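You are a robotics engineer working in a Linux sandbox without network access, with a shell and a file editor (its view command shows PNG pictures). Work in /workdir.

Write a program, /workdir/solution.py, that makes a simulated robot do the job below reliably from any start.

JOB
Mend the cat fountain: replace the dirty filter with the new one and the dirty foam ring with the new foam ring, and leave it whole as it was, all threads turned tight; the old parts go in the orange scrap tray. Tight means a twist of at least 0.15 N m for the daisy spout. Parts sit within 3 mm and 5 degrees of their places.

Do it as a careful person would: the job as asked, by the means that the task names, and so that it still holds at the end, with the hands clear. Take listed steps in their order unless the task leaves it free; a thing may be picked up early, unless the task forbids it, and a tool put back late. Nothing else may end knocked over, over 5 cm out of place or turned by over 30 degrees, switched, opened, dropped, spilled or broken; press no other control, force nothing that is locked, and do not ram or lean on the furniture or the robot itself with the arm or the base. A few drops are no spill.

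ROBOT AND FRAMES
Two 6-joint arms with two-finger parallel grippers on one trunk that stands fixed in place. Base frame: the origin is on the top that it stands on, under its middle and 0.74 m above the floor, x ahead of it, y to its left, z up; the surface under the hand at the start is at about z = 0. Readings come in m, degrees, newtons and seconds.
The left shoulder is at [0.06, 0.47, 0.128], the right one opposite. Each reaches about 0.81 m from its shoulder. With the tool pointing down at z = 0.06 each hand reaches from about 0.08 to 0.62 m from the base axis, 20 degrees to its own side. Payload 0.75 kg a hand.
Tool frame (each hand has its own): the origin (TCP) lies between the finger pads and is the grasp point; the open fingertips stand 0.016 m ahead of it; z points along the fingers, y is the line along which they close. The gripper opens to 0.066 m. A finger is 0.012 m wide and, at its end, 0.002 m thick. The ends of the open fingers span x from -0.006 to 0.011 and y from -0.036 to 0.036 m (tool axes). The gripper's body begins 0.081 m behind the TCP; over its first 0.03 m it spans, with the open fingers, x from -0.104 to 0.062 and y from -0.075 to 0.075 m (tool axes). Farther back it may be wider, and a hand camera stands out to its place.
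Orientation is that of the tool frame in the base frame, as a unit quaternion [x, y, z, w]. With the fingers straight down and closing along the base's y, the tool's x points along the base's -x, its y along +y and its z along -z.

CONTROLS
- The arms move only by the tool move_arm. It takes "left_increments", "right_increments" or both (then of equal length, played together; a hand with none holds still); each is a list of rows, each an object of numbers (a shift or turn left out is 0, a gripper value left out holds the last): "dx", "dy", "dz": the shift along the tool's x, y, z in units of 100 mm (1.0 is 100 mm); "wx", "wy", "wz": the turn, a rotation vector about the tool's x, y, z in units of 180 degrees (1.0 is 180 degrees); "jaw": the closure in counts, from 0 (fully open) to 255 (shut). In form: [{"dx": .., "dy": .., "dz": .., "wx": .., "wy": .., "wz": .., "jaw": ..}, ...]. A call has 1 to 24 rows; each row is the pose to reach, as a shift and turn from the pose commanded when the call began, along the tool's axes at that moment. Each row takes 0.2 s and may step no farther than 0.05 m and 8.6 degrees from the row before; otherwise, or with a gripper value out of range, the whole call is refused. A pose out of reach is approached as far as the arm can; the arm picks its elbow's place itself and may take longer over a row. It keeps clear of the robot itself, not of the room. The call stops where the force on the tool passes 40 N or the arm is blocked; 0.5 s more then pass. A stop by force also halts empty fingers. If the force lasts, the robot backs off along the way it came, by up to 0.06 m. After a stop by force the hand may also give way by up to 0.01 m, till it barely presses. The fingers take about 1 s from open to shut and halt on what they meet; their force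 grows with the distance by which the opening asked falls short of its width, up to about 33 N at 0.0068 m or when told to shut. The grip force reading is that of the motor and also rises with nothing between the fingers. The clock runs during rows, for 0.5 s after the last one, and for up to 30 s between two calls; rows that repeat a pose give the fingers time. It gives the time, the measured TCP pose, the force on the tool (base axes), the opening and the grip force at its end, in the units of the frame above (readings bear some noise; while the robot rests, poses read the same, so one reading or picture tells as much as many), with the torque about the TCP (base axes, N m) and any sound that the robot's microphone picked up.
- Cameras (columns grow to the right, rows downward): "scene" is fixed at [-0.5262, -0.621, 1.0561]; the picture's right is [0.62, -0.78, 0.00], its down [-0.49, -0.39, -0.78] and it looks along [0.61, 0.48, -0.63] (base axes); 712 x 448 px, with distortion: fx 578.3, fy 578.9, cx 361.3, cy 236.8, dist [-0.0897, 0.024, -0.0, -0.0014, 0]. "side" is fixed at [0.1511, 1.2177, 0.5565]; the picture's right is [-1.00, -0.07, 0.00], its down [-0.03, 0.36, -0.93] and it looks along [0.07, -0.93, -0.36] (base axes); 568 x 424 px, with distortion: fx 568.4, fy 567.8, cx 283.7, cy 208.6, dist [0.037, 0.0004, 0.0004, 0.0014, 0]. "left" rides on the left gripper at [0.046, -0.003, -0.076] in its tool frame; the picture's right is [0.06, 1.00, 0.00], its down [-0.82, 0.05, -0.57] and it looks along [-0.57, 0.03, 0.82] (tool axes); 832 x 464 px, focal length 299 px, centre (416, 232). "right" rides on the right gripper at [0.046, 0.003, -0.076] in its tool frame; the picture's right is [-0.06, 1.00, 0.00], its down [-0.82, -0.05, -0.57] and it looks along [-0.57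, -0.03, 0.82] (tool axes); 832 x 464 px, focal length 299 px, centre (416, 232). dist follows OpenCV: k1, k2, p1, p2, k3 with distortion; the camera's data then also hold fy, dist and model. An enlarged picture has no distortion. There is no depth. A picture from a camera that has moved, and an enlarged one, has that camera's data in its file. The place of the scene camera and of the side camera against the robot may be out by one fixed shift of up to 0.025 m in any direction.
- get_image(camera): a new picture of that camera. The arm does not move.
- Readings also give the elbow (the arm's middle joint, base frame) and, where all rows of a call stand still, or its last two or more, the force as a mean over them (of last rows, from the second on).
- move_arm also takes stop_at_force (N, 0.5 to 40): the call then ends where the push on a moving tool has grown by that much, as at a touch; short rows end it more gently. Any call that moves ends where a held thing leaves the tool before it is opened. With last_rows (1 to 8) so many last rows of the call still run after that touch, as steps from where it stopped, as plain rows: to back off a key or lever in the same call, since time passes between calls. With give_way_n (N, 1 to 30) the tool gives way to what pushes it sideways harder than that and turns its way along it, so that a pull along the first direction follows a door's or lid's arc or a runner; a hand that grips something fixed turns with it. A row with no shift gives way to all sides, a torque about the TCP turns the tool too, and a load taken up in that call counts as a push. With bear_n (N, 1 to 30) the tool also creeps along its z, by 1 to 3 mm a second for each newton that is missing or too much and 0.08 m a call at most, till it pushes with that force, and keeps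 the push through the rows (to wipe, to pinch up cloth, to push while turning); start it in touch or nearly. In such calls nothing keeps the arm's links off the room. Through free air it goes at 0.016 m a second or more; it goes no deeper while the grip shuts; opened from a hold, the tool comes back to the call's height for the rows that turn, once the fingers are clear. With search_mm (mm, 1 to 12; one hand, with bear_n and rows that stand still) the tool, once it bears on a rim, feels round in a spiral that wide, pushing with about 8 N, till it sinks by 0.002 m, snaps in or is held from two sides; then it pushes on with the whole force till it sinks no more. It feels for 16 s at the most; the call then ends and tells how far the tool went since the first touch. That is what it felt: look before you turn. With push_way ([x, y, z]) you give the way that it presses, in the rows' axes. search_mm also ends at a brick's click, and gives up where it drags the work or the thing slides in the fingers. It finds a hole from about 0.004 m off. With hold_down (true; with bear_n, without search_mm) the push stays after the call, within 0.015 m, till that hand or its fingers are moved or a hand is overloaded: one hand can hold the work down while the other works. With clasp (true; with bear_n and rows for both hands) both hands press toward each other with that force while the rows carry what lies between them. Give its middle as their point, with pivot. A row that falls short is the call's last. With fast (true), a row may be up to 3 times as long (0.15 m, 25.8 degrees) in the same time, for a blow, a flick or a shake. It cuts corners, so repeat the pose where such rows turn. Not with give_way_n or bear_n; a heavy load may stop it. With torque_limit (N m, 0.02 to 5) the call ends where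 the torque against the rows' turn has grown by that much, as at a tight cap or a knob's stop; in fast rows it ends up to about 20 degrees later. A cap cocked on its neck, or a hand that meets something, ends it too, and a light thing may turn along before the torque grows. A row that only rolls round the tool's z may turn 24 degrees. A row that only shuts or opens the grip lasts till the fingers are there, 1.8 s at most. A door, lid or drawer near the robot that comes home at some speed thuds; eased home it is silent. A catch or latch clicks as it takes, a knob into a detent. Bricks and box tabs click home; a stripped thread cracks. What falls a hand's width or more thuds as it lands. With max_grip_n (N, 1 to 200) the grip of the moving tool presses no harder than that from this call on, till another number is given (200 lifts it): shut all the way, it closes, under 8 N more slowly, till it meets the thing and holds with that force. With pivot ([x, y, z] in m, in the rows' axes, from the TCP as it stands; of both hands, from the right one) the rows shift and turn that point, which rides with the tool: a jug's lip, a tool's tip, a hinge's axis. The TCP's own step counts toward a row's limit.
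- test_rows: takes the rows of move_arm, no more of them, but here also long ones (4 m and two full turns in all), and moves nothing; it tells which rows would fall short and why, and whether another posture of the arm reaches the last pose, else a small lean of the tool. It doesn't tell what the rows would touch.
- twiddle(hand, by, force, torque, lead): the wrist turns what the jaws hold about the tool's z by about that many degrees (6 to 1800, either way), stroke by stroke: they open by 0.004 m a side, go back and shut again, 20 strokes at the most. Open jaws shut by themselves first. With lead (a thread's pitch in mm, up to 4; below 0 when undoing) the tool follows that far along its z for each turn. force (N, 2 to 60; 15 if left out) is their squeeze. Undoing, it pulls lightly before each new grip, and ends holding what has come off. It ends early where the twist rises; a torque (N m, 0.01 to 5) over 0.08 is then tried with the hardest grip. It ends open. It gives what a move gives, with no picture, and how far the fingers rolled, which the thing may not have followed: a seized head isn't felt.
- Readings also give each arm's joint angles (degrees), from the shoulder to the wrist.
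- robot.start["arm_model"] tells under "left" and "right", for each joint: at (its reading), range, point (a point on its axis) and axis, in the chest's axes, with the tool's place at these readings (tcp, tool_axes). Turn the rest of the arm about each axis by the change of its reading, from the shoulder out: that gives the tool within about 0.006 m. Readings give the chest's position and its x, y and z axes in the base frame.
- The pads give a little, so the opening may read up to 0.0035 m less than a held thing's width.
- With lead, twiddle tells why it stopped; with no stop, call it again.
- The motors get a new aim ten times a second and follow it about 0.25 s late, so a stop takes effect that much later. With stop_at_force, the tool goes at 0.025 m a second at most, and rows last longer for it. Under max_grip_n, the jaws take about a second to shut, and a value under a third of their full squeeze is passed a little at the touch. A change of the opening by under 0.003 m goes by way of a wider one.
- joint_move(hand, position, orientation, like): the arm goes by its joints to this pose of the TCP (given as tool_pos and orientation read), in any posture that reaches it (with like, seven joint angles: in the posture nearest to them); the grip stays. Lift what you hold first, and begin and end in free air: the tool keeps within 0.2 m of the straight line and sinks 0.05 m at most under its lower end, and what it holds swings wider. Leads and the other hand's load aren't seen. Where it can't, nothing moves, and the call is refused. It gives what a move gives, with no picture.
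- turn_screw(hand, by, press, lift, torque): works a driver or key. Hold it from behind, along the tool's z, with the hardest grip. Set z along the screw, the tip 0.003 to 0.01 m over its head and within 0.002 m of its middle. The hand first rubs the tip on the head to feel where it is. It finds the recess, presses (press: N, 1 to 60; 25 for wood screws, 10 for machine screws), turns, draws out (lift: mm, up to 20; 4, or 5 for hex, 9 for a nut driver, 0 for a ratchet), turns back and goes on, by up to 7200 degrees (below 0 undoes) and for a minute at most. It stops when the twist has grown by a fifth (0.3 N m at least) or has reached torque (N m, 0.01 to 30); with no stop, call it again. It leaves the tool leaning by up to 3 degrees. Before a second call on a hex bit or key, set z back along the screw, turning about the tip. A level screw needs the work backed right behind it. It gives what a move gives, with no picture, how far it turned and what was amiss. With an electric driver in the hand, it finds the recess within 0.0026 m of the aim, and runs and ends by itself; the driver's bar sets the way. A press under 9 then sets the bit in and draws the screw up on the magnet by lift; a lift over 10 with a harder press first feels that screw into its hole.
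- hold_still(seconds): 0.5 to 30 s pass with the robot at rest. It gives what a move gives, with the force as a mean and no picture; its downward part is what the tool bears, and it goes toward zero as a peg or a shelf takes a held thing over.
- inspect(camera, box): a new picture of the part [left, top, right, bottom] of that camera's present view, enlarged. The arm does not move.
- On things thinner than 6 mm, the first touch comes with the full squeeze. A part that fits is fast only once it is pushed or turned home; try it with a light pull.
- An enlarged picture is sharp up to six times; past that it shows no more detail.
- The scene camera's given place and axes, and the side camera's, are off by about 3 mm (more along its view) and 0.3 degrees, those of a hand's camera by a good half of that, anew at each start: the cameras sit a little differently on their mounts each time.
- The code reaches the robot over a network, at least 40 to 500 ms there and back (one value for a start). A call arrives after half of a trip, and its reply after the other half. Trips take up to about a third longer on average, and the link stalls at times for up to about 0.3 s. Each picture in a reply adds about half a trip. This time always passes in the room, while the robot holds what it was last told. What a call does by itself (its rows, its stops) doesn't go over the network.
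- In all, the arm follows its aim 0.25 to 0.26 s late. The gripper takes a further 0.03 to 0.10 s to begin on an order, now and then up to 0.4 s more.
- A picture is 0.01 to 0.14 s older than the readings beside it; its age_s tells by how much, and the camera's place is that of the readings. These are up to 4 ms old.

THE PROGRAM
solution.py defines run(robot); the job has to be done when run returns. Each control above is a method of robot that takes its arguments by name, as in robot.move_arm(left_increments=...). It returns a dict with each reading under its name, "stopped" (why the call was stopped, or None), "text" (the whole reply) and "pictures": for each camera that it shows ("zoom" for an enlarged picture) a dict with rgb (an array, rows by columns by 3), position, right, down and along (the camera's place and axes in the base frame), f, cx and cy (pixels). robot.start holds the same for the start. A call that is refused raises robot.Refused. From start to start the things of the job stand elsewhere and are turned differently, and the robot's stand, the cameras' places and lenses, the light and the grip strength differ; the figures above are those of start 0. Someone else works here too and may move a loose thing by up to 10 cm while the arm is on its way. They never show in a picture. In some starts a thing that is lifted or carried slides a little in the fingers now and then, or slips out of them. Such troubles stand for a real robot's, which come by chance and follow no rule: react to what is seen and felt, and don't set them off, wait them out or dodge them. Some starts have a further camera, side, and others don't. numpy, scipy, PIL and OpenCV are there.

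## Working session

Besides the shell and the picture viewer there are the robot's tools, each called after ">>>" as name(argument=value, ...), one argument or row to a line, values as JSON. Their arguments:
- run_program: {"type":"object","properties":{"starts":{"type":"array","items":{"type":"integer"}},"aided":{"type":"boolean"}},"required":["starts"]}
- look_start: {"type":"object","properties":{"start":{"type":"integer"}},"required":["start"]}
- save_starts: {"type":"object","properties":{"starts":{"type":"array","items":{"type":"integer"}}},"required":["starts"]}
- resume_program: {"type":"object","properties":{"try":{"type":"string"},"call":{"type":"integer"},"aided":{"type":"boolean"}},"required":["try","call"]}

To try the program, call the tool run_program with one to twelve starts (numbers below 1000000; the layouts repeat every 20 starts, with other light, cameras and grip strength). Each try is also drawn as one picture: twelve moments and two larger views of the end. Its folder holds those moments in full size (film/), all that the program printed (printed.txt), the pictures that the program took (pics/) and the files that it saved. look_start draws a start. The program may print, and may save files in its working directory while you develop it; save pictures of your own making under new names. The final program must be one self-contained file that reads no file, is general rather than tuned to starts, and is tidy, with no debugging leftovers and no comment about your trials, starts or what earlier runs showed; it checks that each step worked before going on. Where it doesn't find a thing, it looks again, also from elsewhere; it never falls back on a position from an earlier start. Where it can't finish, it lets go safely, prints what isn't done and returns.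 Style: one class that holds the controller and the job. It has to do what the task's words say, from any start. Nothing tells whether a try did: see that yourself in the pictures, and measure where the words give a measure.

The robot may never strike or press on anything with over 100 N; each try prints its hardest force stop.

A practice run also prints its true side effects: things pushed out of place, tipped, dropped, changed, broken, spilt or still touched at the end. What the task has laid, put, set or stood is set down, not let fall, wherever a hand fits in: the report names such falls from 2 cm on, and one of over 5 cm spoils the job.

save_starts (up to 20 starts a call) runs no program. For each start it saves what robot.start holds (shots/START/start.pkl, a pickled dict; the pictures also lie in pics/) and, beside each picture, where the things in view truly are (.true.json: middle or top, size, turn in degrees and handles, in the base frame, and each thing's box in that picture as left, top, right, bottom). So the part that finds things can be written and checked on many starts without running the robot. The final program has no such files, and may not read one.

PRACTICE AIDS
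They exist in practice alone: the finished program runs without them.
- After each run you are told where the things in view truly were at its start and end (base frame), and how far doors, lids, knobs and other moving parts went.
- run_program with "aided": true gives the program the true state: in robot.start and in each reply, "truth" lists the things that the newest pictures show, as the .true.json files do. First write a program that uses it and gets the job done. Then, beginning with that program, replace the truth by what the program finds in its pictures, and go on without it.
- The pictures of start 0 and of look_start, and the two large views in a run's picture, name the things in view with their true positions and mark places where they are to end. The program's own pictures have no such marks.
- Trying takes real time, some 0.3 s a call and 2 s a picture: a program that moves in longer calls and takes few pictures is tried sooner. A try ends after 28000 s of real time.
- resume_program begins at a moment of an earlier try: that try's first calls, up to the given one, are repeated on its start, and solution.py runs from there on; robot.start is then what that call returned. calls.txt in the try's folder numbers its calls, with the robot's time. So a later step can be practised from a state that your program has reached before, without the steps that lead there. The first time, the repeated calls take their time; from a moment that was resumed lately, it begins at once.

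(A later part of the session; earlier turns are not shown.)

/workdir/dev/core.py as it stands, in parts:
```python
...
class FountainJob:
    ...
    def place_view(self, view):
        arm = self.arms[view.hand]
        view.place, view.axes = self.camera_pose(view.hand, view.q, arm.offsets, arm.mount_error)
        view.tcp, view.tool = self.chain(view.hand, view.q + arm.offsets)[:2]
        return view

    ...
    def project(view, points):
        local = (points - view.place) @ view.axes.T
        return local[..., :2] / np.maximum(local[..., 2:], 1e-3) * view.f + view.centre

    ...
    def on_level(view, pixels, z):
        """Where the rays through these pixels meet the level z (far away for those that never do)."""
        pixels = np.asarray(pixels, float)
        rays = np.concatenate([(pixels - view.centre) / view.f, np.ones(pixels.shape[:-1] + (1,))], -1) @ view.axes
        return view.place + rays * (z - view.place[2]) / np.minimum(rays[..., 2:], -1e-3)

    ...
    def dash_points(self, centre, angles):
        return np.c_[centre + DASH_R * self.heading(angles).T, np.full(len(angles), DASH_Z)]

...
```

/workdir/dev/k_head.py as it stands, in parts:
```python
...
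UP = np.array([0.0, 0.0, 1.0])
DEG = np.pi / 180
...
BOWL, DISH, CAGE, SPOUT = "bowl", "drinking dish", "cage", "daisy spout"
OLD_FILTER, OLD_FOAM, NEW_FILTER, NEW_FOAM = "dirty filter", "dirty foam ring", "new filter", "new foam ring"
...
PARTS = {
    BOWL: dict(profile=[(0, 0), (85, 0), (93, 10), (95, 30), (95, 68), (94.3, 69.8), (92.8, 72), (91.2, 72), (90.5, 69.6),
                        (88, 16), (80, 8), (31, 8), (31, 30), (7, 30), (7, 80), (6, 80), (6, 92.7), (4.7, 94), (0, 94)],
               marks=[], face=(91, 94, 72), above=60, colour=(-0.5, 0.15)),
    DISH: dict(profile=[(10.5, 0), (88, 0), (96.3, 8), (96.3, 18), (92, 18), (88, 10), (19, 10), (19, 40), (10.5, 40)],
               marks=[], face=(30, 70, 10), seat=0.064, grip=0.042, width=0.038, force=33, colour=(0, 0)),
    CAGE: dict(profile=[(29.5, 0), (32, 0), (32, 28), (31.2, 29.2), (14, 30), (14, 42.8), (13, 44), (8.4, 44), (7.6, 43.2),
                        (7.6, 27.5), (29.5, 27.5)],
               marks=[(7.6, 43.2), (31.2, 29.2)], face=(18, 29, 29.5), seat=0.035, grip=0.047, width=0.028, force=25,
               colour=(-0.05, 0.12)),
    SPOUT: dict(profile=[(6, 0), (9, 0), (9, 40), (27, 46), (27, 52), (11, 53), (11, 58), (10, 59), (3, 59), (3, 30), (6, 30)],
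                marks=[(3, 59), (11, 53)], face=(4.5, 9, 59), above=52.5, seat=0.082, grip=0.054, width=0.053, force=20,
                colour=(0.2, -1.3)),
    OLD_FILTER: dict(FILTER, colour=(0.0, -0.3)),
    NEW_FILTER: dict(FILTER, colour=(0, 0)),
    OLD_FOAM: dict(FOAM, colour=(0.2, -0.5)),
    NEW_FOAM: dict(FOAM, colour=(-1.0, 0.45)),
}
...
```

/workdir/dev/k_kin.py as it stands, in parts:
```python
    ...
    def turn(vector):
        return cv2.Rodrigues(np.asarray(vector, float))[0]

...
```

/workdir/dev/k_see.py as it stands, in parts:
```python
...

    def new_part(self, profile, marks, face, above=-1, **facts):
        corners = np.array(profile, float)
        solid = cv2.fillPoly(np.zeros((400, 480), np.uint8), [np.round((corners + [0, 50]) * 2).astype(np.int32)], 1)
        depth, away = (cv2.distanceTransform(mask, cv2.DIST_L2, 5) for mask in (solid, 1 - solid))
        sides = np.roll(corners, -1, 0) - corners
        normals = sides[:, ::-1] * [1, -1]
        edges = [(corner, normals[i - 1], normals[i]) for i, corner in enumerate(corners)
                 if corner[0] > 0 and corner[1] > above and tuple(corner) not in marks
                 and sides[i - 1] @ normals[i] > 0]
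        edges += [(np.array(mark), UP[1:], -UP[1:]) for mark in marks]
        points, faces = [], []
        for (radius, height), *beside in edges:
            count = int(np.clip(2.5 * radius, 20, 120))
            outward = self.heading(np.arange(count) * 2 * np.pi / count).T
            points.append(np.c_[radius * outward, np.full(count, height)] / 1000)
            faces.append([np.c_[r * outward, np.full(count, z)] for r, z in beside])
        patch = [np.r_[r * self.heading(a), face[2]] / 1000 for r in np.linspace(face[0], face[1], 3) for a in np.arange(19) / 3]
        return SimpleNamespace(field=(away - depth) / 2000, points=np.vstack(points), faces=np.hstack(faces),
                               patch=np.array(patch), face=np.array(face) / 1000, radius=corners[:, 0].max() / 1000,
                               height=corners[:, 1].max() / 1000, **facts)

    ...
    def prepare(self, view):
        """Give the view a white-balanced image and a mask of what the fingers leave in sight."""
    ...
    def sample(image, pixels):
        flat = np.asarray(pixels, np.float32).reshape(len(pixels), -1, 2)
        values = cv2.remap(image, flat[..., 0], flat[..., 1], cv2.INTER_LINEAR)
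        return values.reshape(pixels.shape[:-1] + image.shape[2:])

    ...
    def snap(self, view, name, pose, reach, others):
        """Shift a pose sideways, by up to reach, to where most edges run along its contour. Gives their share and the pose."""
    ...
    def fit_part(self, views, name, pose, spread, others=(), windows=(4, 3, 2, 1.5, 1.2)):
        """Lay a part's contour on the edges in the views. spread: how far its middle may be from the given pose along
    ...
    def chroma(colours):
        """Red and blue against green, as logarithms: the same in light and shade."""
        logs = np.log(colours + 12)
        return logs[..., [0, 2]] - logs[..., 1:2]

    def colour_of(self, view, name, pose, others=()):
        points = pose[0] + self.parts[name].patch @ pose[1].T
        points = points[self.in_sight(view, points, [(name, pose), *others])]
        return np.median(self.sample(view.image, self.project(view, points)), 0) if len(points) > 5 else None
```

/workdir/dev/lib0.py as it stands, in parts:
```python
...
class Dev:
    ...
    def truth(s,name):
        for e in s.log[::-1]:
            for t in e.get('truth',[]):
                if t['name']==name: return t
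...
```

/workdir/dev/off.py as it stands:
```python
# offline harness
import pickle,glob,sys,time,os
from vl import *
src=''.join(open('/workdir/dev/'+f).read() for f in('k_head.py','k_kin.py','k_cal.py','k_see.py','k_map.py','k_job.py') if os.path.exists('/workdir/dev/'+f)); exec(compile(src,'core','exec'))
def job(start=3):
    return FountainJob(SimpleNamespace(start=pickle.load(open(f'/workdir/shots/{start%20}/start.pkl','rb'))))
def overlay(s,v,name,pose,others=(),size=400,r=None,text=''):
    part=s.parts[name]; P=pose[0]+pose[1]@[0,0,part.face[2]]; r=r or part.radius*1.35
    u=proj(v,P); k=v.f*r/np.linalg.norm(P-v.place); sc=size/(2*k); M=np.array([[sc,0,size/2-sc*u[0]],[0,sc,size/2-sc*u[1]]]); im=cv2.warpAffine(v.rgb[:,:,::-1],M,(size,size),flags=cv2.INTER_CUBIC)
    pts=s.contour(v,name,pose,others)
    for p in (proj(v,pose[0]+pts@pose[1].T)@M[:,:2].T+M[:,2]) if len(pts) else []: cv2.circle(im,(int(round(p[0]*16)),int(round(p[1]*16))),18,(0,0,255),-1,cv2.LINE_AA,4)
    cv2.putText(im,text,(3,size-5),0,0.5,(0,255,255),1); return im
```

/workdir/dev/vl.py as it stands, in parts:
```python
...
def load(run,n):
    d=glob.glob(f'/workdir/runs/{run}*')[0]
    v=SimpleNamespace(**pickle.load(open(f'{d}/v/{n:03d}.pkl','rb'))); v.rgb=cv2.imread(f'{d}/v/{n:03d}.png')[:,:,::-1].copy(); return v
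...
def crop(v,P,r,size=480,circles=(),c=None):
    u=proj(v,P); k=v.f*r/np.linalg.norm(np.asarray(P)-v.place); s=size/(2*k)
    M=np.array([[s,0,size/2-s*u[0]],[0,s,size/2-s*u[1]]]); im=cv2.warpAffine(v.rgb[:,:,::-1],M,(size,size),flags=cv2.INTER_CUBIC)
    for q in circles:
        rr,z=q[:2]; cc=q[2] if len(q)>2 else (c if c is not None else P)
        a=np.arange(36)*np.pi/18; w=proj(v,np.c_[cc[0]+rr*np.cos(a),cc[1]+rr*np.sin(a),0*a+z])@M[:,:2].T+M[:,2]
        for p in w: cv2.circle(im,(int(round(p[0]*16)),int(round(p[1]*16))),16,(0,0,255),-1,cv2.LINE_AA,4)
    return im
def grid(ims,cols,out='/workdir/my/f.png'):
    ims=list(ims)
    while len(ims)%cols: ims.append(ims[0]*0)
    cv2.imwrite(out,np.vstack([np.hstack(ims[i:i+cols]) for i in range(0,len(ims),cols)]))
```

View /workdir/my/f.png

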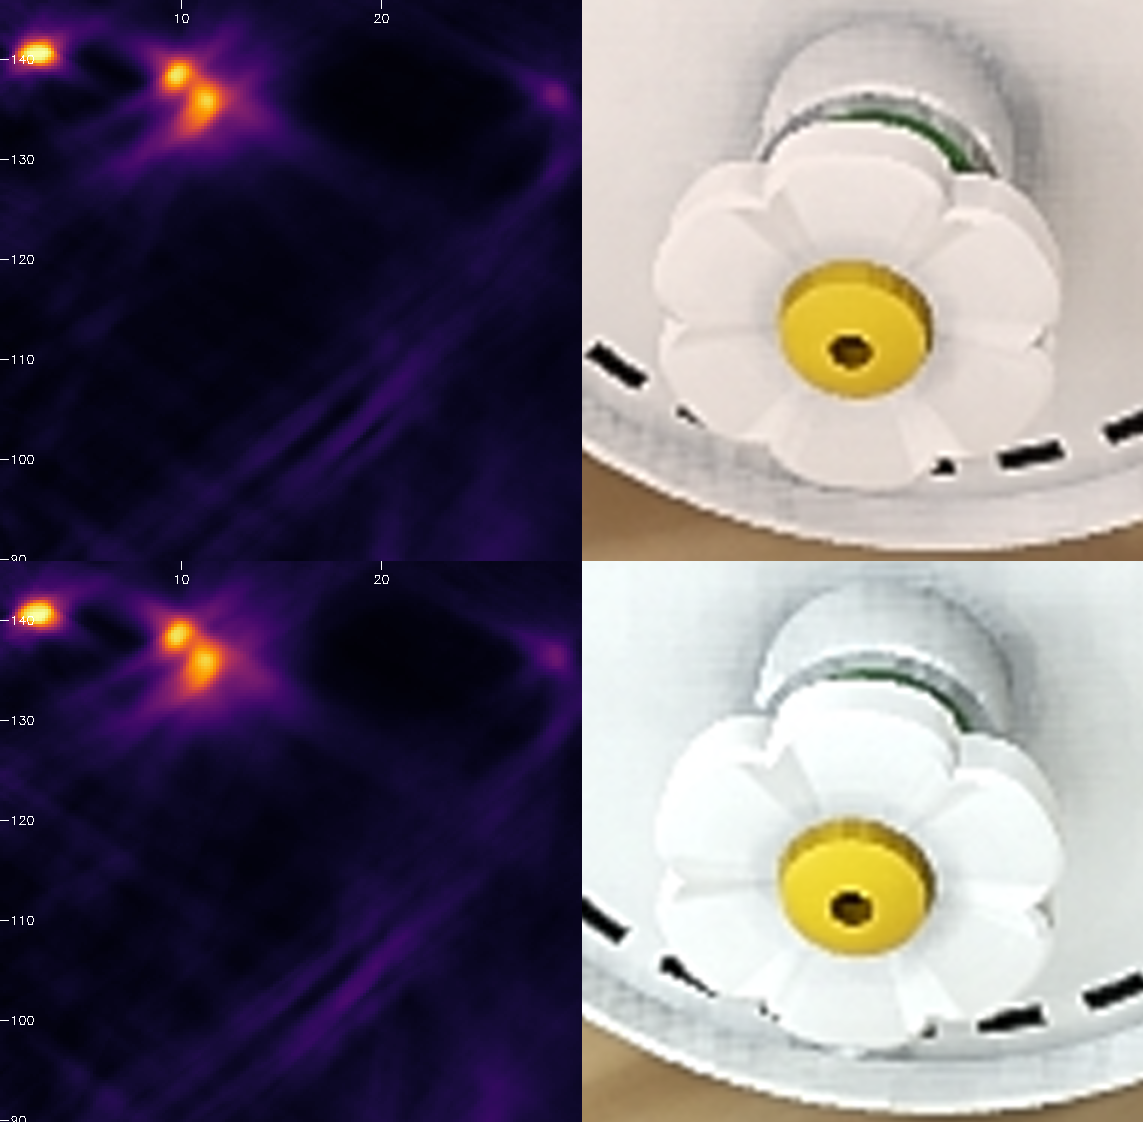

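```bash
cd /workdir/dev; python3 - <<'E'
s=open('k_head.py').read()
s=s.replace("marks=[], face=(91, 94, 72), above=60, colour=(-0.5, 0.15))","marks=[], face=(91, 94, 72), zone=(80, 99, 60), colour=(-0.4, 0.1))")
s=s.replace("(7.6, 27.5), (29.5, 27.5)]","(7.6, 27.5)]")
i=s.index("    SPOUT: dict"); j=s.index("    OLD_FILTER: dict")
s=s[:i]+'''    SPOUT: dict(profile=[(6, 0), (9, 0), (9, 40), (28, 46.7), (28, 54), (11, 52), (11.2, 54), (9.7, 56.6), (3, 58.6), (3, 30), (6, 30)],
                marks=[(3, 58.6), (11, 52)], face=(4.5, 9, 57.5), zone=(0, 12, 53), seat=0.082, grip=0.054, width=0.053,
                force=20, colour=(0.2, -1.3)),
'''+s[j:]
s=s.replace("colour=(-1.0, 0.45)","colour=(-0.9, 0.42)").replace("colour=(0.2, -0.5)","colour=(0.14, -0.35)").replace("colour=(0.0, -0.3)","colour=(0.0, -0.2)").replace("colour=(-0.05, 0.12)","colour=(-0.05, 0.06)")
open('k_head.py','w').write(s)
s=open('k_see.py').read()
s=s.replace("face, above=-1, **facts","face, zone=(0, 99, -1), **facts").replace("if corner[0] > 0 and corner[1] > above and","if zone[0] < corner[0] < zone[1] and corner[1] > zone[2] and")
s+='''
    def likeness(self, name, colours):
        """From 0 to 1, how much colours look like a part's."""
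        own = np.array(self.parts[name].colour)
        miss = self.chroma(colours) - own
        size = np.linalg.norm(own)
        along = miss @ own / max(size, 1e-6)
        return np.exp(-0.5 * (((miss ** 2).sum(-1) - along ** 2) / (0.06 + 0.13 * size) ** 2 + (along / (0.06 + 0.3 * size)) ** 2))

    def solids(self, *leave_out):
        return [(name, pose) for name, pose in self.poses.items() if name not in leave_out]

    def best_fit(self, views, name, guesses, reach):
        """The best proof of a part in the views near any of the (pose, spread) guesses, or None."""
        others = self.solids(name)
        snapped = [(*self.snap(views[-1], name, pose, reach, others), spread) for pose, spread in guesses]
        fits = []
        for _, pose, spread in sorted(snapped, key=lambda s: -s[0])[:4]:
            fit = self.fit_part(views, name, pose, spread, others)
            colour = self.colour_of(views[-1], name, fit.pose, others)
            fit.likeness = 0.0 if colour is None else self.likeness(name, colour)
            if fit.support > 0.5 and fit.count >= 25 and fit.likeness > 0.03:
                fits.append(fit)
        return max(fits, key=lambda fit: fit.support, default=None)

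    def flatten(self, view, image, centre, reach, z, cell):
        """An image laid on the level z round centre, and the points of its cells."""
        steps = np.arange(-reach, reach + cell / 2, cell)
        points = np.stack(np.broadcast_arrays(centre[0] + steps[:, None], centre[1] + steps, z), -1)
        return self.sample(image, self.project(view, points)), points

    def colour_spots(self, view, name, centre, reach, count=4):
        """Pixels of the patches round centre that have a part's colour and about its size."""
        part, cell = self.parts[name], 0.002
        colours, points = self.flatten(view, view.image, centre, reach + 0.05, part.face[2], cell)
        clear = self.sample(view.clear, self.project(view, points))
        alike = (self.likeness(name, colours) * clear * np.minimum(colours.max(2) / 50, 1)).astype(np.float32)
        size = part.face[1] / cell
        votes = cv2.GaussianBlur(alike, (0, 0), 0.5 * size) - 1.2 * cv2.GaussianBlur(alike, (0, 0), 1.5 * size)
        peaks = (votes == cv2.dilate(votes, np.ones((11, 11)))) & (votes > 0.04)
        peaks &= np.linalg.norm(points[..., :2] - centre[:2], axis=2) < reach
        return self.project(view, points[peaks][np.argsort(-votes[peaks])[:count]])

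    def ways_to_lie(self, view, name, pixel):
        """The (pose, spread) guesses for a part whose face shows at this pixel."""
        face, guesses = UP * self.parts[name].face[2], []
        for foot in (0.0, 0.004, 0.011, 0.02, 0.03, 0.04, 0.05, 0.062):
            middle = self.on_level(view, pixel, foot + face[2])
            outward = (middle - self.poses[BOWL][0]) * [1, 1, 0]
            if foot < 0.005 and np.linalg.norm(outward) > 0.08:
                guesses.append(((middle - face, np.eye(3)), [0.005, 0.005, 0.001, DEG]))
            if np.linalg.norm(outward) < 0.115:
                for lean in (-15 * DEG, 0, 15 * DEG):
                    axes = self.turn(np.cross(UP, outward) * lean / np.linalg.norm(outward))
                    guesses.append(((middle - axes @ face, axes), [0.005, 0.005, 0.006, 8 * DEG]))
        return guesses

    def spot_part(self, views, name, centre, reach):
        """Find a loose part in the views, within reach of centre."""
        fits = [self.best_fit(views, name, self.ways_to_lie(views[-1], name, pixel), 0.016)
                for pixel in self.colour_spots(views[-1], name, centre, reach)]
        return max(filter(None, fits), key=lambda fit: fit.support * fit.likeness ** 0.2, default=None)
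'''
open('k_see.py','w').write(s)
E
cat > c7.py <<'E'
from off import *
s=job(); ims=[]; I=np.eye(3)
for st in(0,5,9,16,17):
    run=f'015_start{st}'; d=f'/workdir/runs/{run}'; ns=[int(f[-7:-4]) for f in sorted(glob.glob(d+'/v/*.png'))]
    ck=pickle.load(open(sorted(glob.glob(d+'/ck*'))[0],'rb')); a=ck['arms']['left']; s.arms['left']=a; c=a.fountain
    v=s.place_view(load(run,ns[0])); P=s.dash_points(c,np.arange(60)/10); P[:,:2]=c+(P[:,:2]-c)*0.8; w=np.median(s.sample(v.rgb,s.project(v,P)),0); a.balance=(w[1]/w).astype('f4'); print(st,w)
    V=[s.prepare(s.place_view(load(run,n))) for n in ns[-4:]]; T=V[-1].truth; f0=np.array(T['cat fountain']['centre']); s.poses={}
    for v in V:
        r=s.best_fit([v],BOWL,[((np.r_[c,0],I),[.005,.005,.0005,.1*DEG])],0.02)
        print('  bowl',r and ((r.pose[0]*1e3).round(1),round(r.support,2),r.count,s.chroma(s.colour_of(v,BOWL,r.pose)).round(2)))
        if r: s.poses[BOWL]=r.pose
    s.poses[CAGE]=(s.poses[BOWL][0]+UP*0.035,I)
    for name in(NEW_FOAM,NEW_FILTER):
        t=T[name]; print('  truth',name,((np.array(t['centre'])-f0*[1,1,0])*1e3).round(),t.get('tilt'))
        for i,v in enumerate(V):
            t0=time.time(); r=s.spot_part([v],name,c,0.2)
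            if r:
                print('     ',i,((r.pose[0]+r.pose[1][:,2]*s.parts[name].height/2-s.poses[BOWL][0])*1e3).round(1),(r.pose[1][:2,2]/DEG).round(),'%.2f %d %.2f'%(r.support,r.count,r.likeness),s.chroma(s.colour_of(v,name,r.pose)).round(2),'%.1fs'%(time.time()-t0)); ims.append(overlay(s,v,name,r.pose,s.solids(name),text=f'{st} {i}',size=220,r=0.05))
            else: print('     ',i,None,'%.1fs'%(time.time()-t0)); ims.append(crop(v,np.array(t['centre'])-f0*[1,1,0]+s.poses[BOWL][0],0.05,220))
grid(ims,8)
E
python3 c7.py
```

```text
0 [229.  218.5 213. ]
  bowl (array([224.5, 216. ,  -0.2]), np.float64(0.81), 87, array([-0.26,  0.08], dtype=float32))
  bowl (array([225. , 216.1,  -0.7]), np.float64(0.82), 76, array([-0.19,  0.03], dtype=float32))
  bowl (array([224.5, 215.5,  -0.8]), np.float64(0.83), 79, array([-0.19, -0.04], dtype=float32))
  bowl (array([225.2, 216. ,   0.1]), np.float64(0.93), 54, array([-0.23,  0.03], dtype=float32))
  truth new foam ring [-15.  55.  20.] 1
      0 [-14.5  52.1  11.2] [0. 1.] 0.90 55 0.73 [-0.73  0.49] 0.8s
      1 [-18.8  50.3  12. ] [1. 1.] 0.89 51 0.73 [-0.74  0.49] 0.8s
      2 [-8.1 55.6 10.6] [-2. -2.] 0.96 52 0.78 [-0.75  0.48] 0.8s
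      3 [-16.5  55.3  12.3] [2. 0.] 0.88 77 0.73 [-0.75  0.51] 0.8s
  truth new filter [ -3. 135.   7.] 0
      0 [ -4.9 134.4   6.5] [0. 0.] 0.87 78 1.00 [-0.  0.] 0.3s
      1 [ -4.7 134.9   6.9] [0. 0.] 0.93 51 0.99 [-0.01  0.01] 0.6s
      2 [ -5.1 133.8   6.8] [0. 0.] 0.86 69 1.00 [ 0. -0.] 0.4s
      3 None 0.3s
5 [230.  231.5 228.5]
  bowl (array([295.7, 171. ,  -0.5]), np.float64(0.56), 80, array([-0.04,  0.01], dtype=float32))
  bowl (array([297. , 170.3,  -0.5]), np.float64(0.77), 78, array([-0.2 ,  0.05], dtype=float32))
  bowl (array([296.5, 171.2,   0. ]), np.float64(0.93), 38, array([-0.21,  0.05], dtype=float32))
  bowl (array([294.3, 172.7,  -0.5]), np.float64(0.61), 88, array([-0.15, -0.02], dtype=float32))
  truth new foam ring [-46. -33.  21.] 2
      0 [-43.1 -35.5  20.5] [ 2. -0.] 0.89 46 0.74 [-0.62  0.37] 0.8s
      1 [-35.  -38.4  10.4] [-1. -1.] 0.83 47 0.63 [-0.71  0.47] 0.8s
      2 [-44.4 -39.1   8.8] [-0.  1.] 0.87 51 0.85 [-0.75  0.46] 0.9s
      3 [-37.1 -50.4   9.5] [ 1. -1.] 0.83 57 0.71 [-0.7   0.47] 0.6s
  truth new filter [-69. 105.   7.] 0
      0 [-68.9 102.1   7.1] [-0. -0.] 0.74 98 0.99 [-0.01  0.01] 0.4s
      1 [-68.3 101.2   7.9] [-0. -0.] 0.83 97 0.99 [-0.    0.01] 0.4s
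      2 [ 8.7 -6.8 51.7] [16. -8.] 0.73 33 0.09 [-0.06  0.07] 0.3s
      3 [-69.6 102.7   7.8] [-0. -0.] 0.79 98 0.98 [-0.01  0.01] 0.2s
9 [248.5 254.  254. ]
  bowl (array([137.7, 179.2,  -0.4]), np.float64(0.88), 83, array([-0.33,  0.07], dtype=float32))
  bowl (array([137.1, 179.5,  -0.9]), np.float64(0.88), 75, array([-0.33,  0.05], dtype=float32))
  bowl (array([137.4, 179. ,  -0.7]), np.float64(0.77), 77, array([-0.18, -0.02], dtype=float32))
  bowl (array([137.6, 179.6,  -0. ]), np.float64(0.95), 41, array([-0.29,  0.05], dtype=float32))
  truth new foam ring [ 10. -56.  20.] 2
      0 None 0.8s
      1 [  8.3 -37.8  49.3] [  5. -16.] 0.56 60 0.96 [-0.82  0.49] 0.8s
      2 [ 18.9 -63.4   9.2] [-3.  1.] 0.94 32 0.76 [-0.76  0.44] 0.9s
      3 None 0.9s
  truth new filter [31. 48. 35.] 19
      0 [31.7 47.2 33.1] [ -5. -17.] 0.92 90 0.97 [-0.02  0.  ] 0.5s
      1 [30.2 47.2 33.4] [ -4. -18.] 0.84 69 0.98 [-0.01 -0.  ] 0.4s
      2 [30.8 47.5 35.4] [ -3. -18.] 0.89 85 0.96 [-0.02  0.  ] 0.3s
      3 [31.3 48.2 33.5] [ -3. -18.] 0.93 89 0.94 [-0.02  0.01] 0.3s
16 [252.5 244.5 235.5]
  bowl (array([248.8, 188.1,  -0.6]), np.float64(0.72), 76, array([-0.28,  0.04], dtype=float32))
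  bowl (array([249.9, 186.9,  -0.6]), np.float64(0.84), 76, array([-0.07, -0.08], dtype=float32))
  bowl (array([249. , 188.1,  -0.1]), np.float64(0.92), 38, array([-0.26,  0.06], dtype=float32))
  bowl (array([245.1, 193.4,   0. ]), np.float64(0.91), 85, array([-0.09,  0.01], dtype=float32))
  truth new foam ring [-50. -74.  17.] 7
      0 [-39.3 -62.9  29.7] [-10. -14.] 0.58 46 0.91 [-0.76  0.32] 0.6s
      1 [-44.6 -81.   14.8] [-5. -7.] 0.80 53 0.83 [-0.7   0.42] 0.6s
      2 None 0.7s
      3 [93.1 -4.5 19.8] [17.  4.] 0.52 34 0.54 [-0.62  0.16] 0.5s
  truth new filter [-53.  21.  37.] 16
      0 [-45.6  21.   44.3] [13.  0.] 0.73 58 0.99 [-0.01  0.  ] 0.7s
      1 [-49.2  14.7  38.6] [16.  4.] 0.75 69 0.99 [-0.01 -0.  ] 0.5s
      2 [-48.1  15.6  37.6] [14. -7.] 0.84 86 0.99 [-0.  0.] 0.3s
      3 [-44.1   3.5  27.5] [17.  7.] 0.80 45 0.90 [-0.03  0.02] 0.4s
17 [212.5 232.5 244. ]
  bowl (array([294.5, 150.5,  -0.3]), np.float64(0.72), 80, array([-0.3,  0. ], dtype=float32))
  bowl (array([291.9, 147.1,  -0.7]), np.float64(0.8), 78, array([-0.2 , -0.03], dtype=float32))
  bowl (array([291.9, 147.8,  -0.1]), np.float64(0.9), 39, array([-0.23,  0.04], dtype=float32))
  bowl (array([292.6, 153. ,  -0.2]), np.float64(0.65), 88, array([-0.06,  0.02], dtype=float32))
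  truth new foam ring [-35. -44.  20.] 1
      0 [-25.9 -33.5  51.3] [-14. -14.] 0.61 65 0.75 [-0.76  0.52] 0.9s
      1 [-27.8 -53.5   9.9] [-1.  0.] 0.98 46 0.77 [-0.77  0.51] 0.9s
      2 [-36.7 -52.6  12. ] [1. 0.] 0.91 36 0.86 [-0.75  0.44] 0.9s
      3 [-29.9 -61.9  12.6] [-0. -1.] 0.80 42 0.67 [-0.7   0.46] 0.8s
  truth new filter [-72.  62.  70.] 7
      0 None 0.5s
      1 [-72.3  55.6  70.2] [-4.  5.] 0.86 83 1.00 [0. 0.] 0.6s
      2 [  5.8 -12.7  50.7] [ 15. -12.] 0.69 32 0.10 [-0.07  0.1 ] 0.4s
      3 [-72.3  56.2  70.5] [-4.  6.] 0.89 90 0.99 [0.01 0.  ] 0.5s
```

View /workdir/my/f.png

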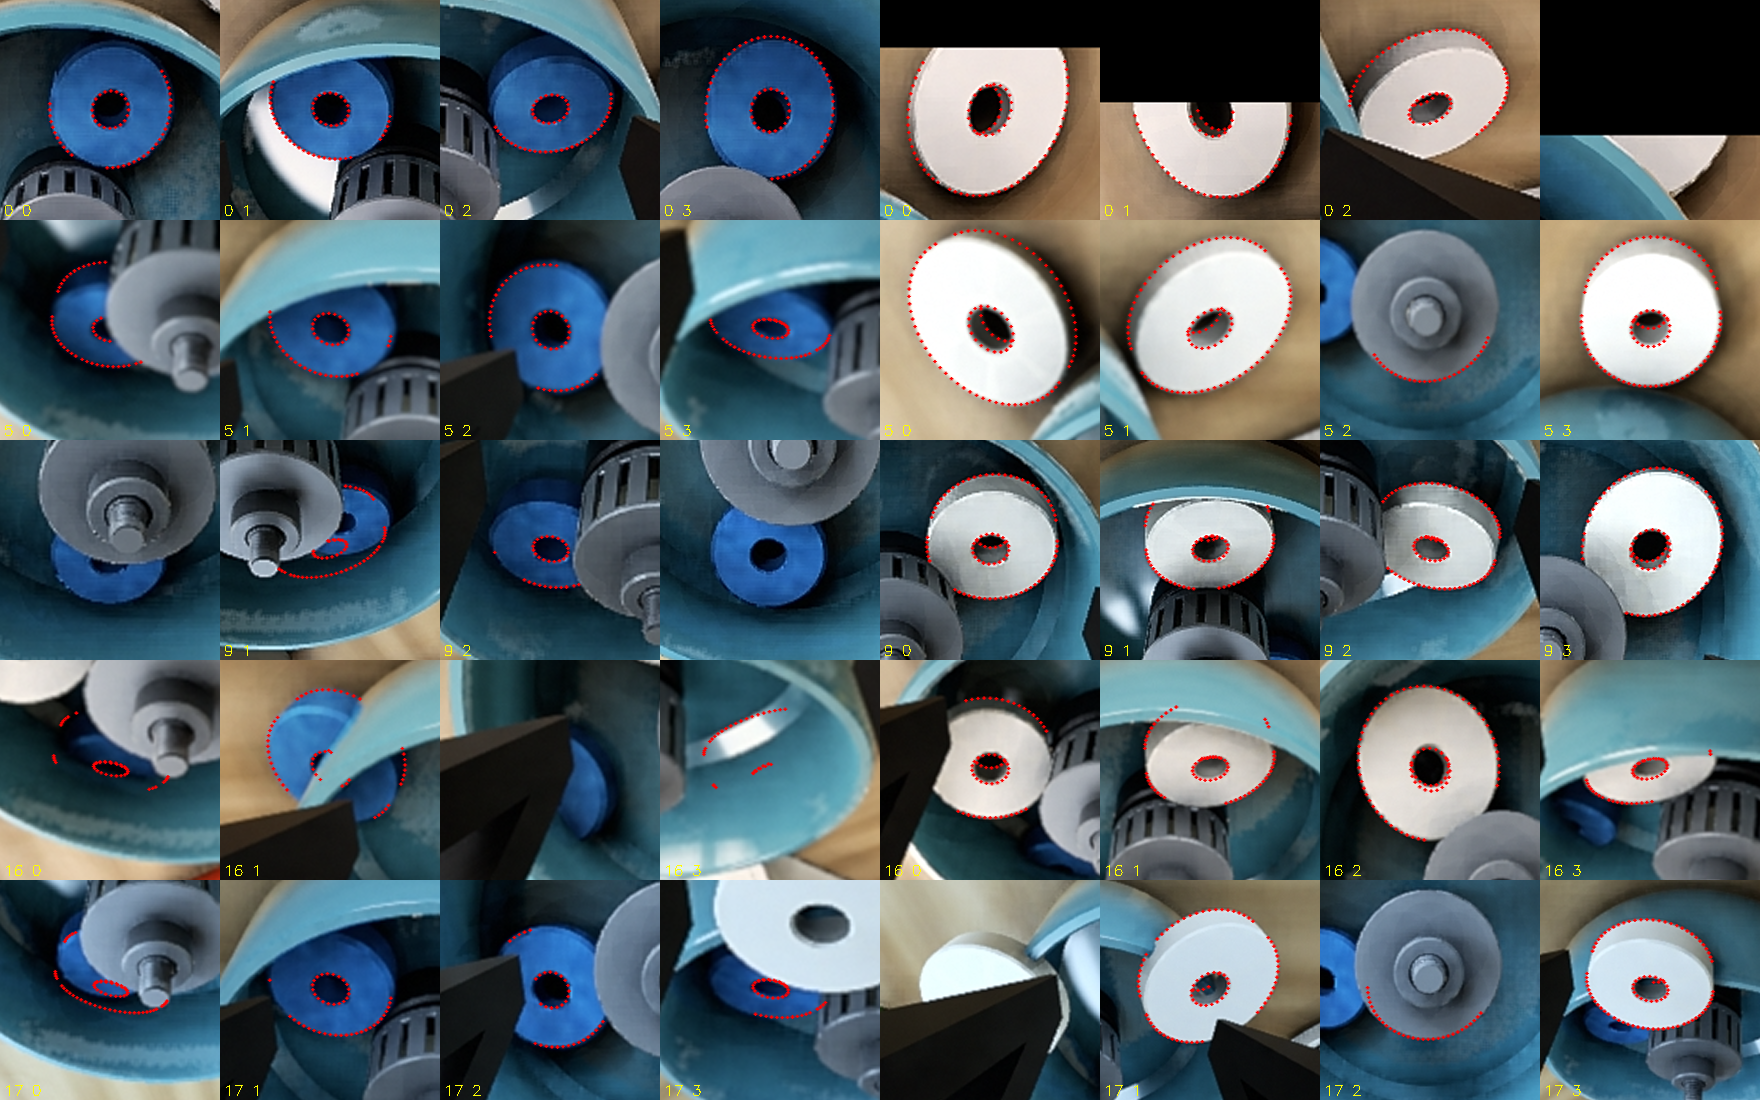

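```bash
cd /workdir/dev; python3 - <<'E'
import json
for s in range(20):
    T={}
    for c in('scene','side','left','right'):
        try:
            for t in json.load(open(f'/workdir/shots/{s}/pics/000_{c}.true.json')):
                if 'centre' in t: T[t['name']]=t
        except Exception as e: pass
    print(s,[(n[:5],T[n]['centre'],T[n].get('tilt')) for n in('cat fountain','drinking dish') if n in T])
E
cat > c8.py <<'E'
from off import *
s=job(); ims=[]; I=np.eye(3)
for st in(0,5,16):
    run=f'015_start{st}'; d=f'/workdir/runs/{run}'; ns=[int(f[-7:-4]) for f in sorted(glob.glob(d+'/v/*.png'))]
    ck=pickle.load(open(sorted(glob.glob(d+'/ck*'))[0],'rb')); a=ck['arms']['left']; s.arms['left']=a; c=a.fountain; a.balance=np.ones(3,'f4')
    V=[s.prepare(s.place_view(load(run,n))) for n in ns[-4:]]; print(c,[v.truth['cat fountain']['centre']+[v.truth['cat fountain'].get('tilt')] for v in V])
    for v in V[:2]+V[-1:]:
        r=s.best_fit([v],BOWL,[((np.r_[c,0],I),[.005,.005,.0005,.1*DEG])],0.02); ims.append(overlay(s,v,BOWL,r.pose,size=600,r=0.125))
grid(ims,3)
E
python3 c8.py
```

```text
0 []
1 []
2 []
3 []
4 []
5 []
6 []
7 []
8 []
9 []
10 []
11 []
12 []
13 []
14 []
15 []
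16 []
17 []
18 []
19 []
[0.2246 0.2158] [[0.22, 0.212, 0.047, 0], [0.22, 0.212, 0.047, 0], [0.22, 0.212, 0.047, 0], [0.22, 0.212, 0.047, 0]]
[0.2967 0.1695] [[0.288, 0.166, 0.047, 0], [0.288, 0.166, 0.047, 0], [0.288, 0.166, 0.047, 0], [0.288, 0.166, 0.047, 0]]
[0.25   0.1879] [[0.246, 0.187, 0.047, 0], [0.246, 0.187, 0.047, 0], [0.246, 0.187, 0.047, 0], [0.246, 0.187, 0.047, 0]]
```

View /workdir/my/f.png

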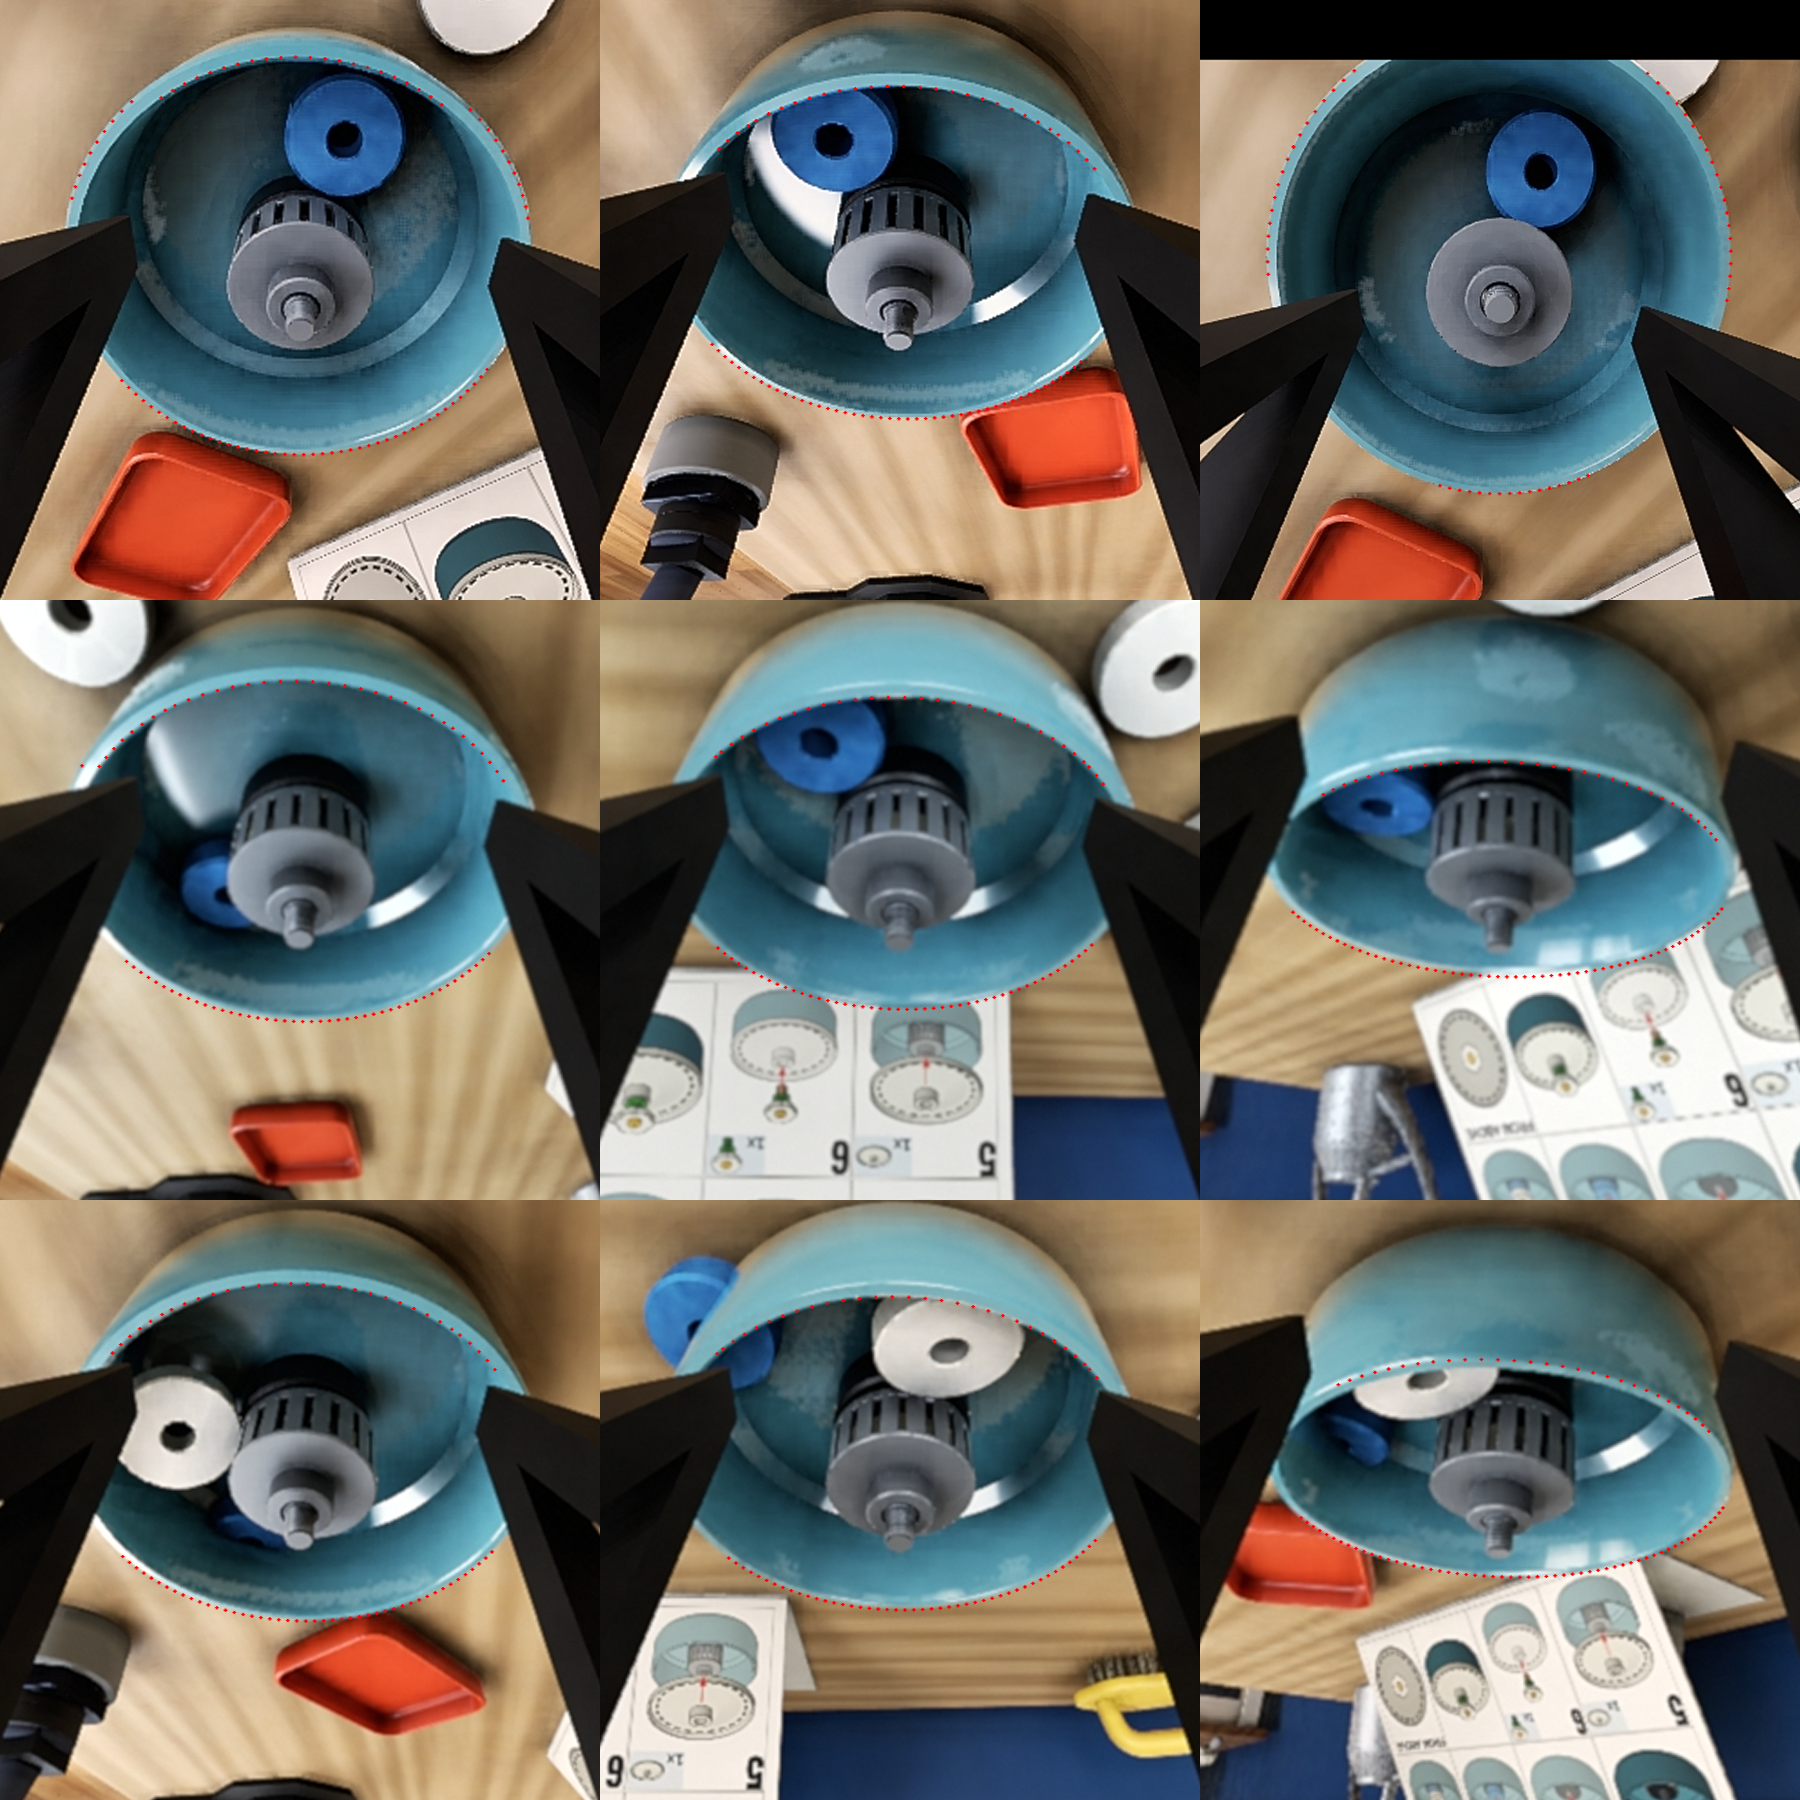

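```bash
cd /workdir/dev; cat > c8.py <<'E'
from off import *
PARTS['tip']=dict(profile=[(0,0),(7,0),(7,80),(6,80),(6,92.7),(4.7,94),(0,94)],marks=[(4.7,94)],face=(0,4,94),zone=(0,99,90),colour=(0,0))
s=job(); ims=[]; I=np.eye(3)
for run,ns in(('009',(164,186,189,192,195,221,224,227,230,256,259,262,265)),('012',(274,298,323)),('015_start0',(90,93,97,100)),('015_start5',(101,104,108,111)),('015_start16',None),('015_start17',None)):
    d=glob.glob(f'/workdir/runs/{run}*')[0]
    if run[:3]=='015':
        ns=[int(f[-7:-4]) for f in sorted(glob.glob(d+'/v/*.png'))][-4:]; c=pickle.load(open(sorted(glob.glob(d+'/ck*'))[0],'rb'))['arms']['left'].fountain
    else: c=np.array([.2365,.0986])
    for n in ns:
        v=s.prepare(load(run,n)); s.poses={}
        r=s.best_fit([v],BOWL,[((np.r_[c,0],I),[.005,.005,.0003,.1*DEG])],0.02); z=s.fit_part([v],BOWL,r.pose,[.005,.005,.01,.1*DEG])
        t=s.fit_part([v],'tip',s.snap(v,'tip',r.pose,0.006,())[1],[.005,.005,.0001,.01*DEG]); ray=r.pose[0]-v.place
        print(run,n,'obl %.0f'%np.degrees(np.arctan2(np.hypot(*ray[:2]),v.place[2]-.07)),'rim',((r.pose[0][:2]-c)*1e3).round(1),'%.2f'%r.support,'freez',((z.pose[0]-np.r_[c,0])*1e3).round(1),'%.2f'%z.support,'tip',((t.pose[0][:2]-c)*1e3).round(1),'%.2f'%t.support)
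E
python3 c8.py
```

```text
009 164 obl 18 rim [-0.2  1. ] 0.95 freez [-0.3  1.  -0.1] 0.95 tip [-0.4  0.8] 0.63
009 186 obl 37 rim [-0.6  0.4] 0.79 freez [-0.2  0.3 -1.2] 0.90 tip [0.1 0.6] 0.84
009 189 obl 49 rim [0.4 0.5] 0.77 freez [-0.7 -1.2 -4.3] 0.94 tip [ 0.1 -0.6] 0.90
009 192 obl 9 rim [0. 1.] 0.95 freez [ 0.   0.9 -0.2] 0.95 tip [0.1 0.8] 0.76
009 195 obl 68 rim [1.1 3.2] 0.86 freez [ 1.3  2.1 -0.9] 0.92 tip [10.  -6.9] 0.60
009 221 obl 37 rim [-0.   0.4] 0.87 freez [ 0.1  0.3 -0.7] 0.90 tip [0.4 0.2] 0.82
009 224 obl 49 rim [0.6 0.4] 0.76 freez [-0.5 -1.3 -4.4] 0.94 tip [ 0.4 -0.5] 0.88
009 227 obl 9 rim [-0.3  0.9] 0.95 freez [-0.3  0.8 -0.4] 0.96 tip [-0.2  0.8] 0.67
009 230 obl 68 rim [0.9 2.9] 0.87 freez [ 1.1  1.9 -0.8] 0.92 tip [10.7 -4.9] 0.65
009 256 obl 38 rim [-0.4  0.6] 0.82 freez [-0.1  0.5 -1.1] 0.90 tip [0.3 0.7] 0.78
009 259 obl 50 rim [0.8 0.5] 0.71 freez [-0.4 -1.3 -4.4] 0.93 tip [ 0.5 -0.4] 0.90
009 262 obl 9 rim [-0.4  0.8] 0.94 freez [-0.4  0.8 -0.2] 0.95 tip [-0.5  0.8] 0.73
009 265 obl 68 rim [1.1 2.9] 0.87 freez [ 1.4  2.  -0.8] 0.90 tip [ 2.3 -0.2] 0.69
012 274 obl 16 rim [-0.3  0.9] 0.96 freez [-0.3  1.   0.3] 0.96 tip [-0.5  1. ] 0.75
012 298 obl 16 rim [-0.4  0.6] 0.96 freez [-0.5  0.7  0.3] 0.96 tip [-0.7  0.5] 0.76
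012 323 obl 16 rim [-0.8  1.9] 0.96 freez [-0.9  2.   0.1] 0.96 tip [-0.9  1.9] 0.78
015_start0 90 obl 31 rim [-0.1  0.2] 0.82 freez [-0.   0.  -0.5] 0.78 tip [-0.   0.3] 0.85
015_start0 93 obl 46 rim [0.4 0.5] 0.75 freez [-0.2 -1.7 -5.3] 0.89 tip [0.4 0.4] 0.92
015_start0 97 obl 50 rim [-0.3 -0.4] 0.73 freez [ 0.5 -0.4 -1.7] 0.91 tip [-0.1 -0.2] 0.72
015_start0 100 obl 8 rim [0.6 0.1] 0.93 freez [0.6 0.1 0.2] 0.93 tip [0.5 0.3] 0.72Traceback (most recent call last):
  File "/workdir/dev/c8.py", line 11, in <module>
    r=s.best_fit([v],BOWL,[((np.r_[c,0],I),[.005,.005,.0003,.1*DEG])],0.02); z=s.fit_part([v],BOWL,r.pose,[.005,.005,.01,.1*DEG])
                                                                                                   ^^^^^^
AttributeError: 'NoneType' object has no attribute 'pose'
```

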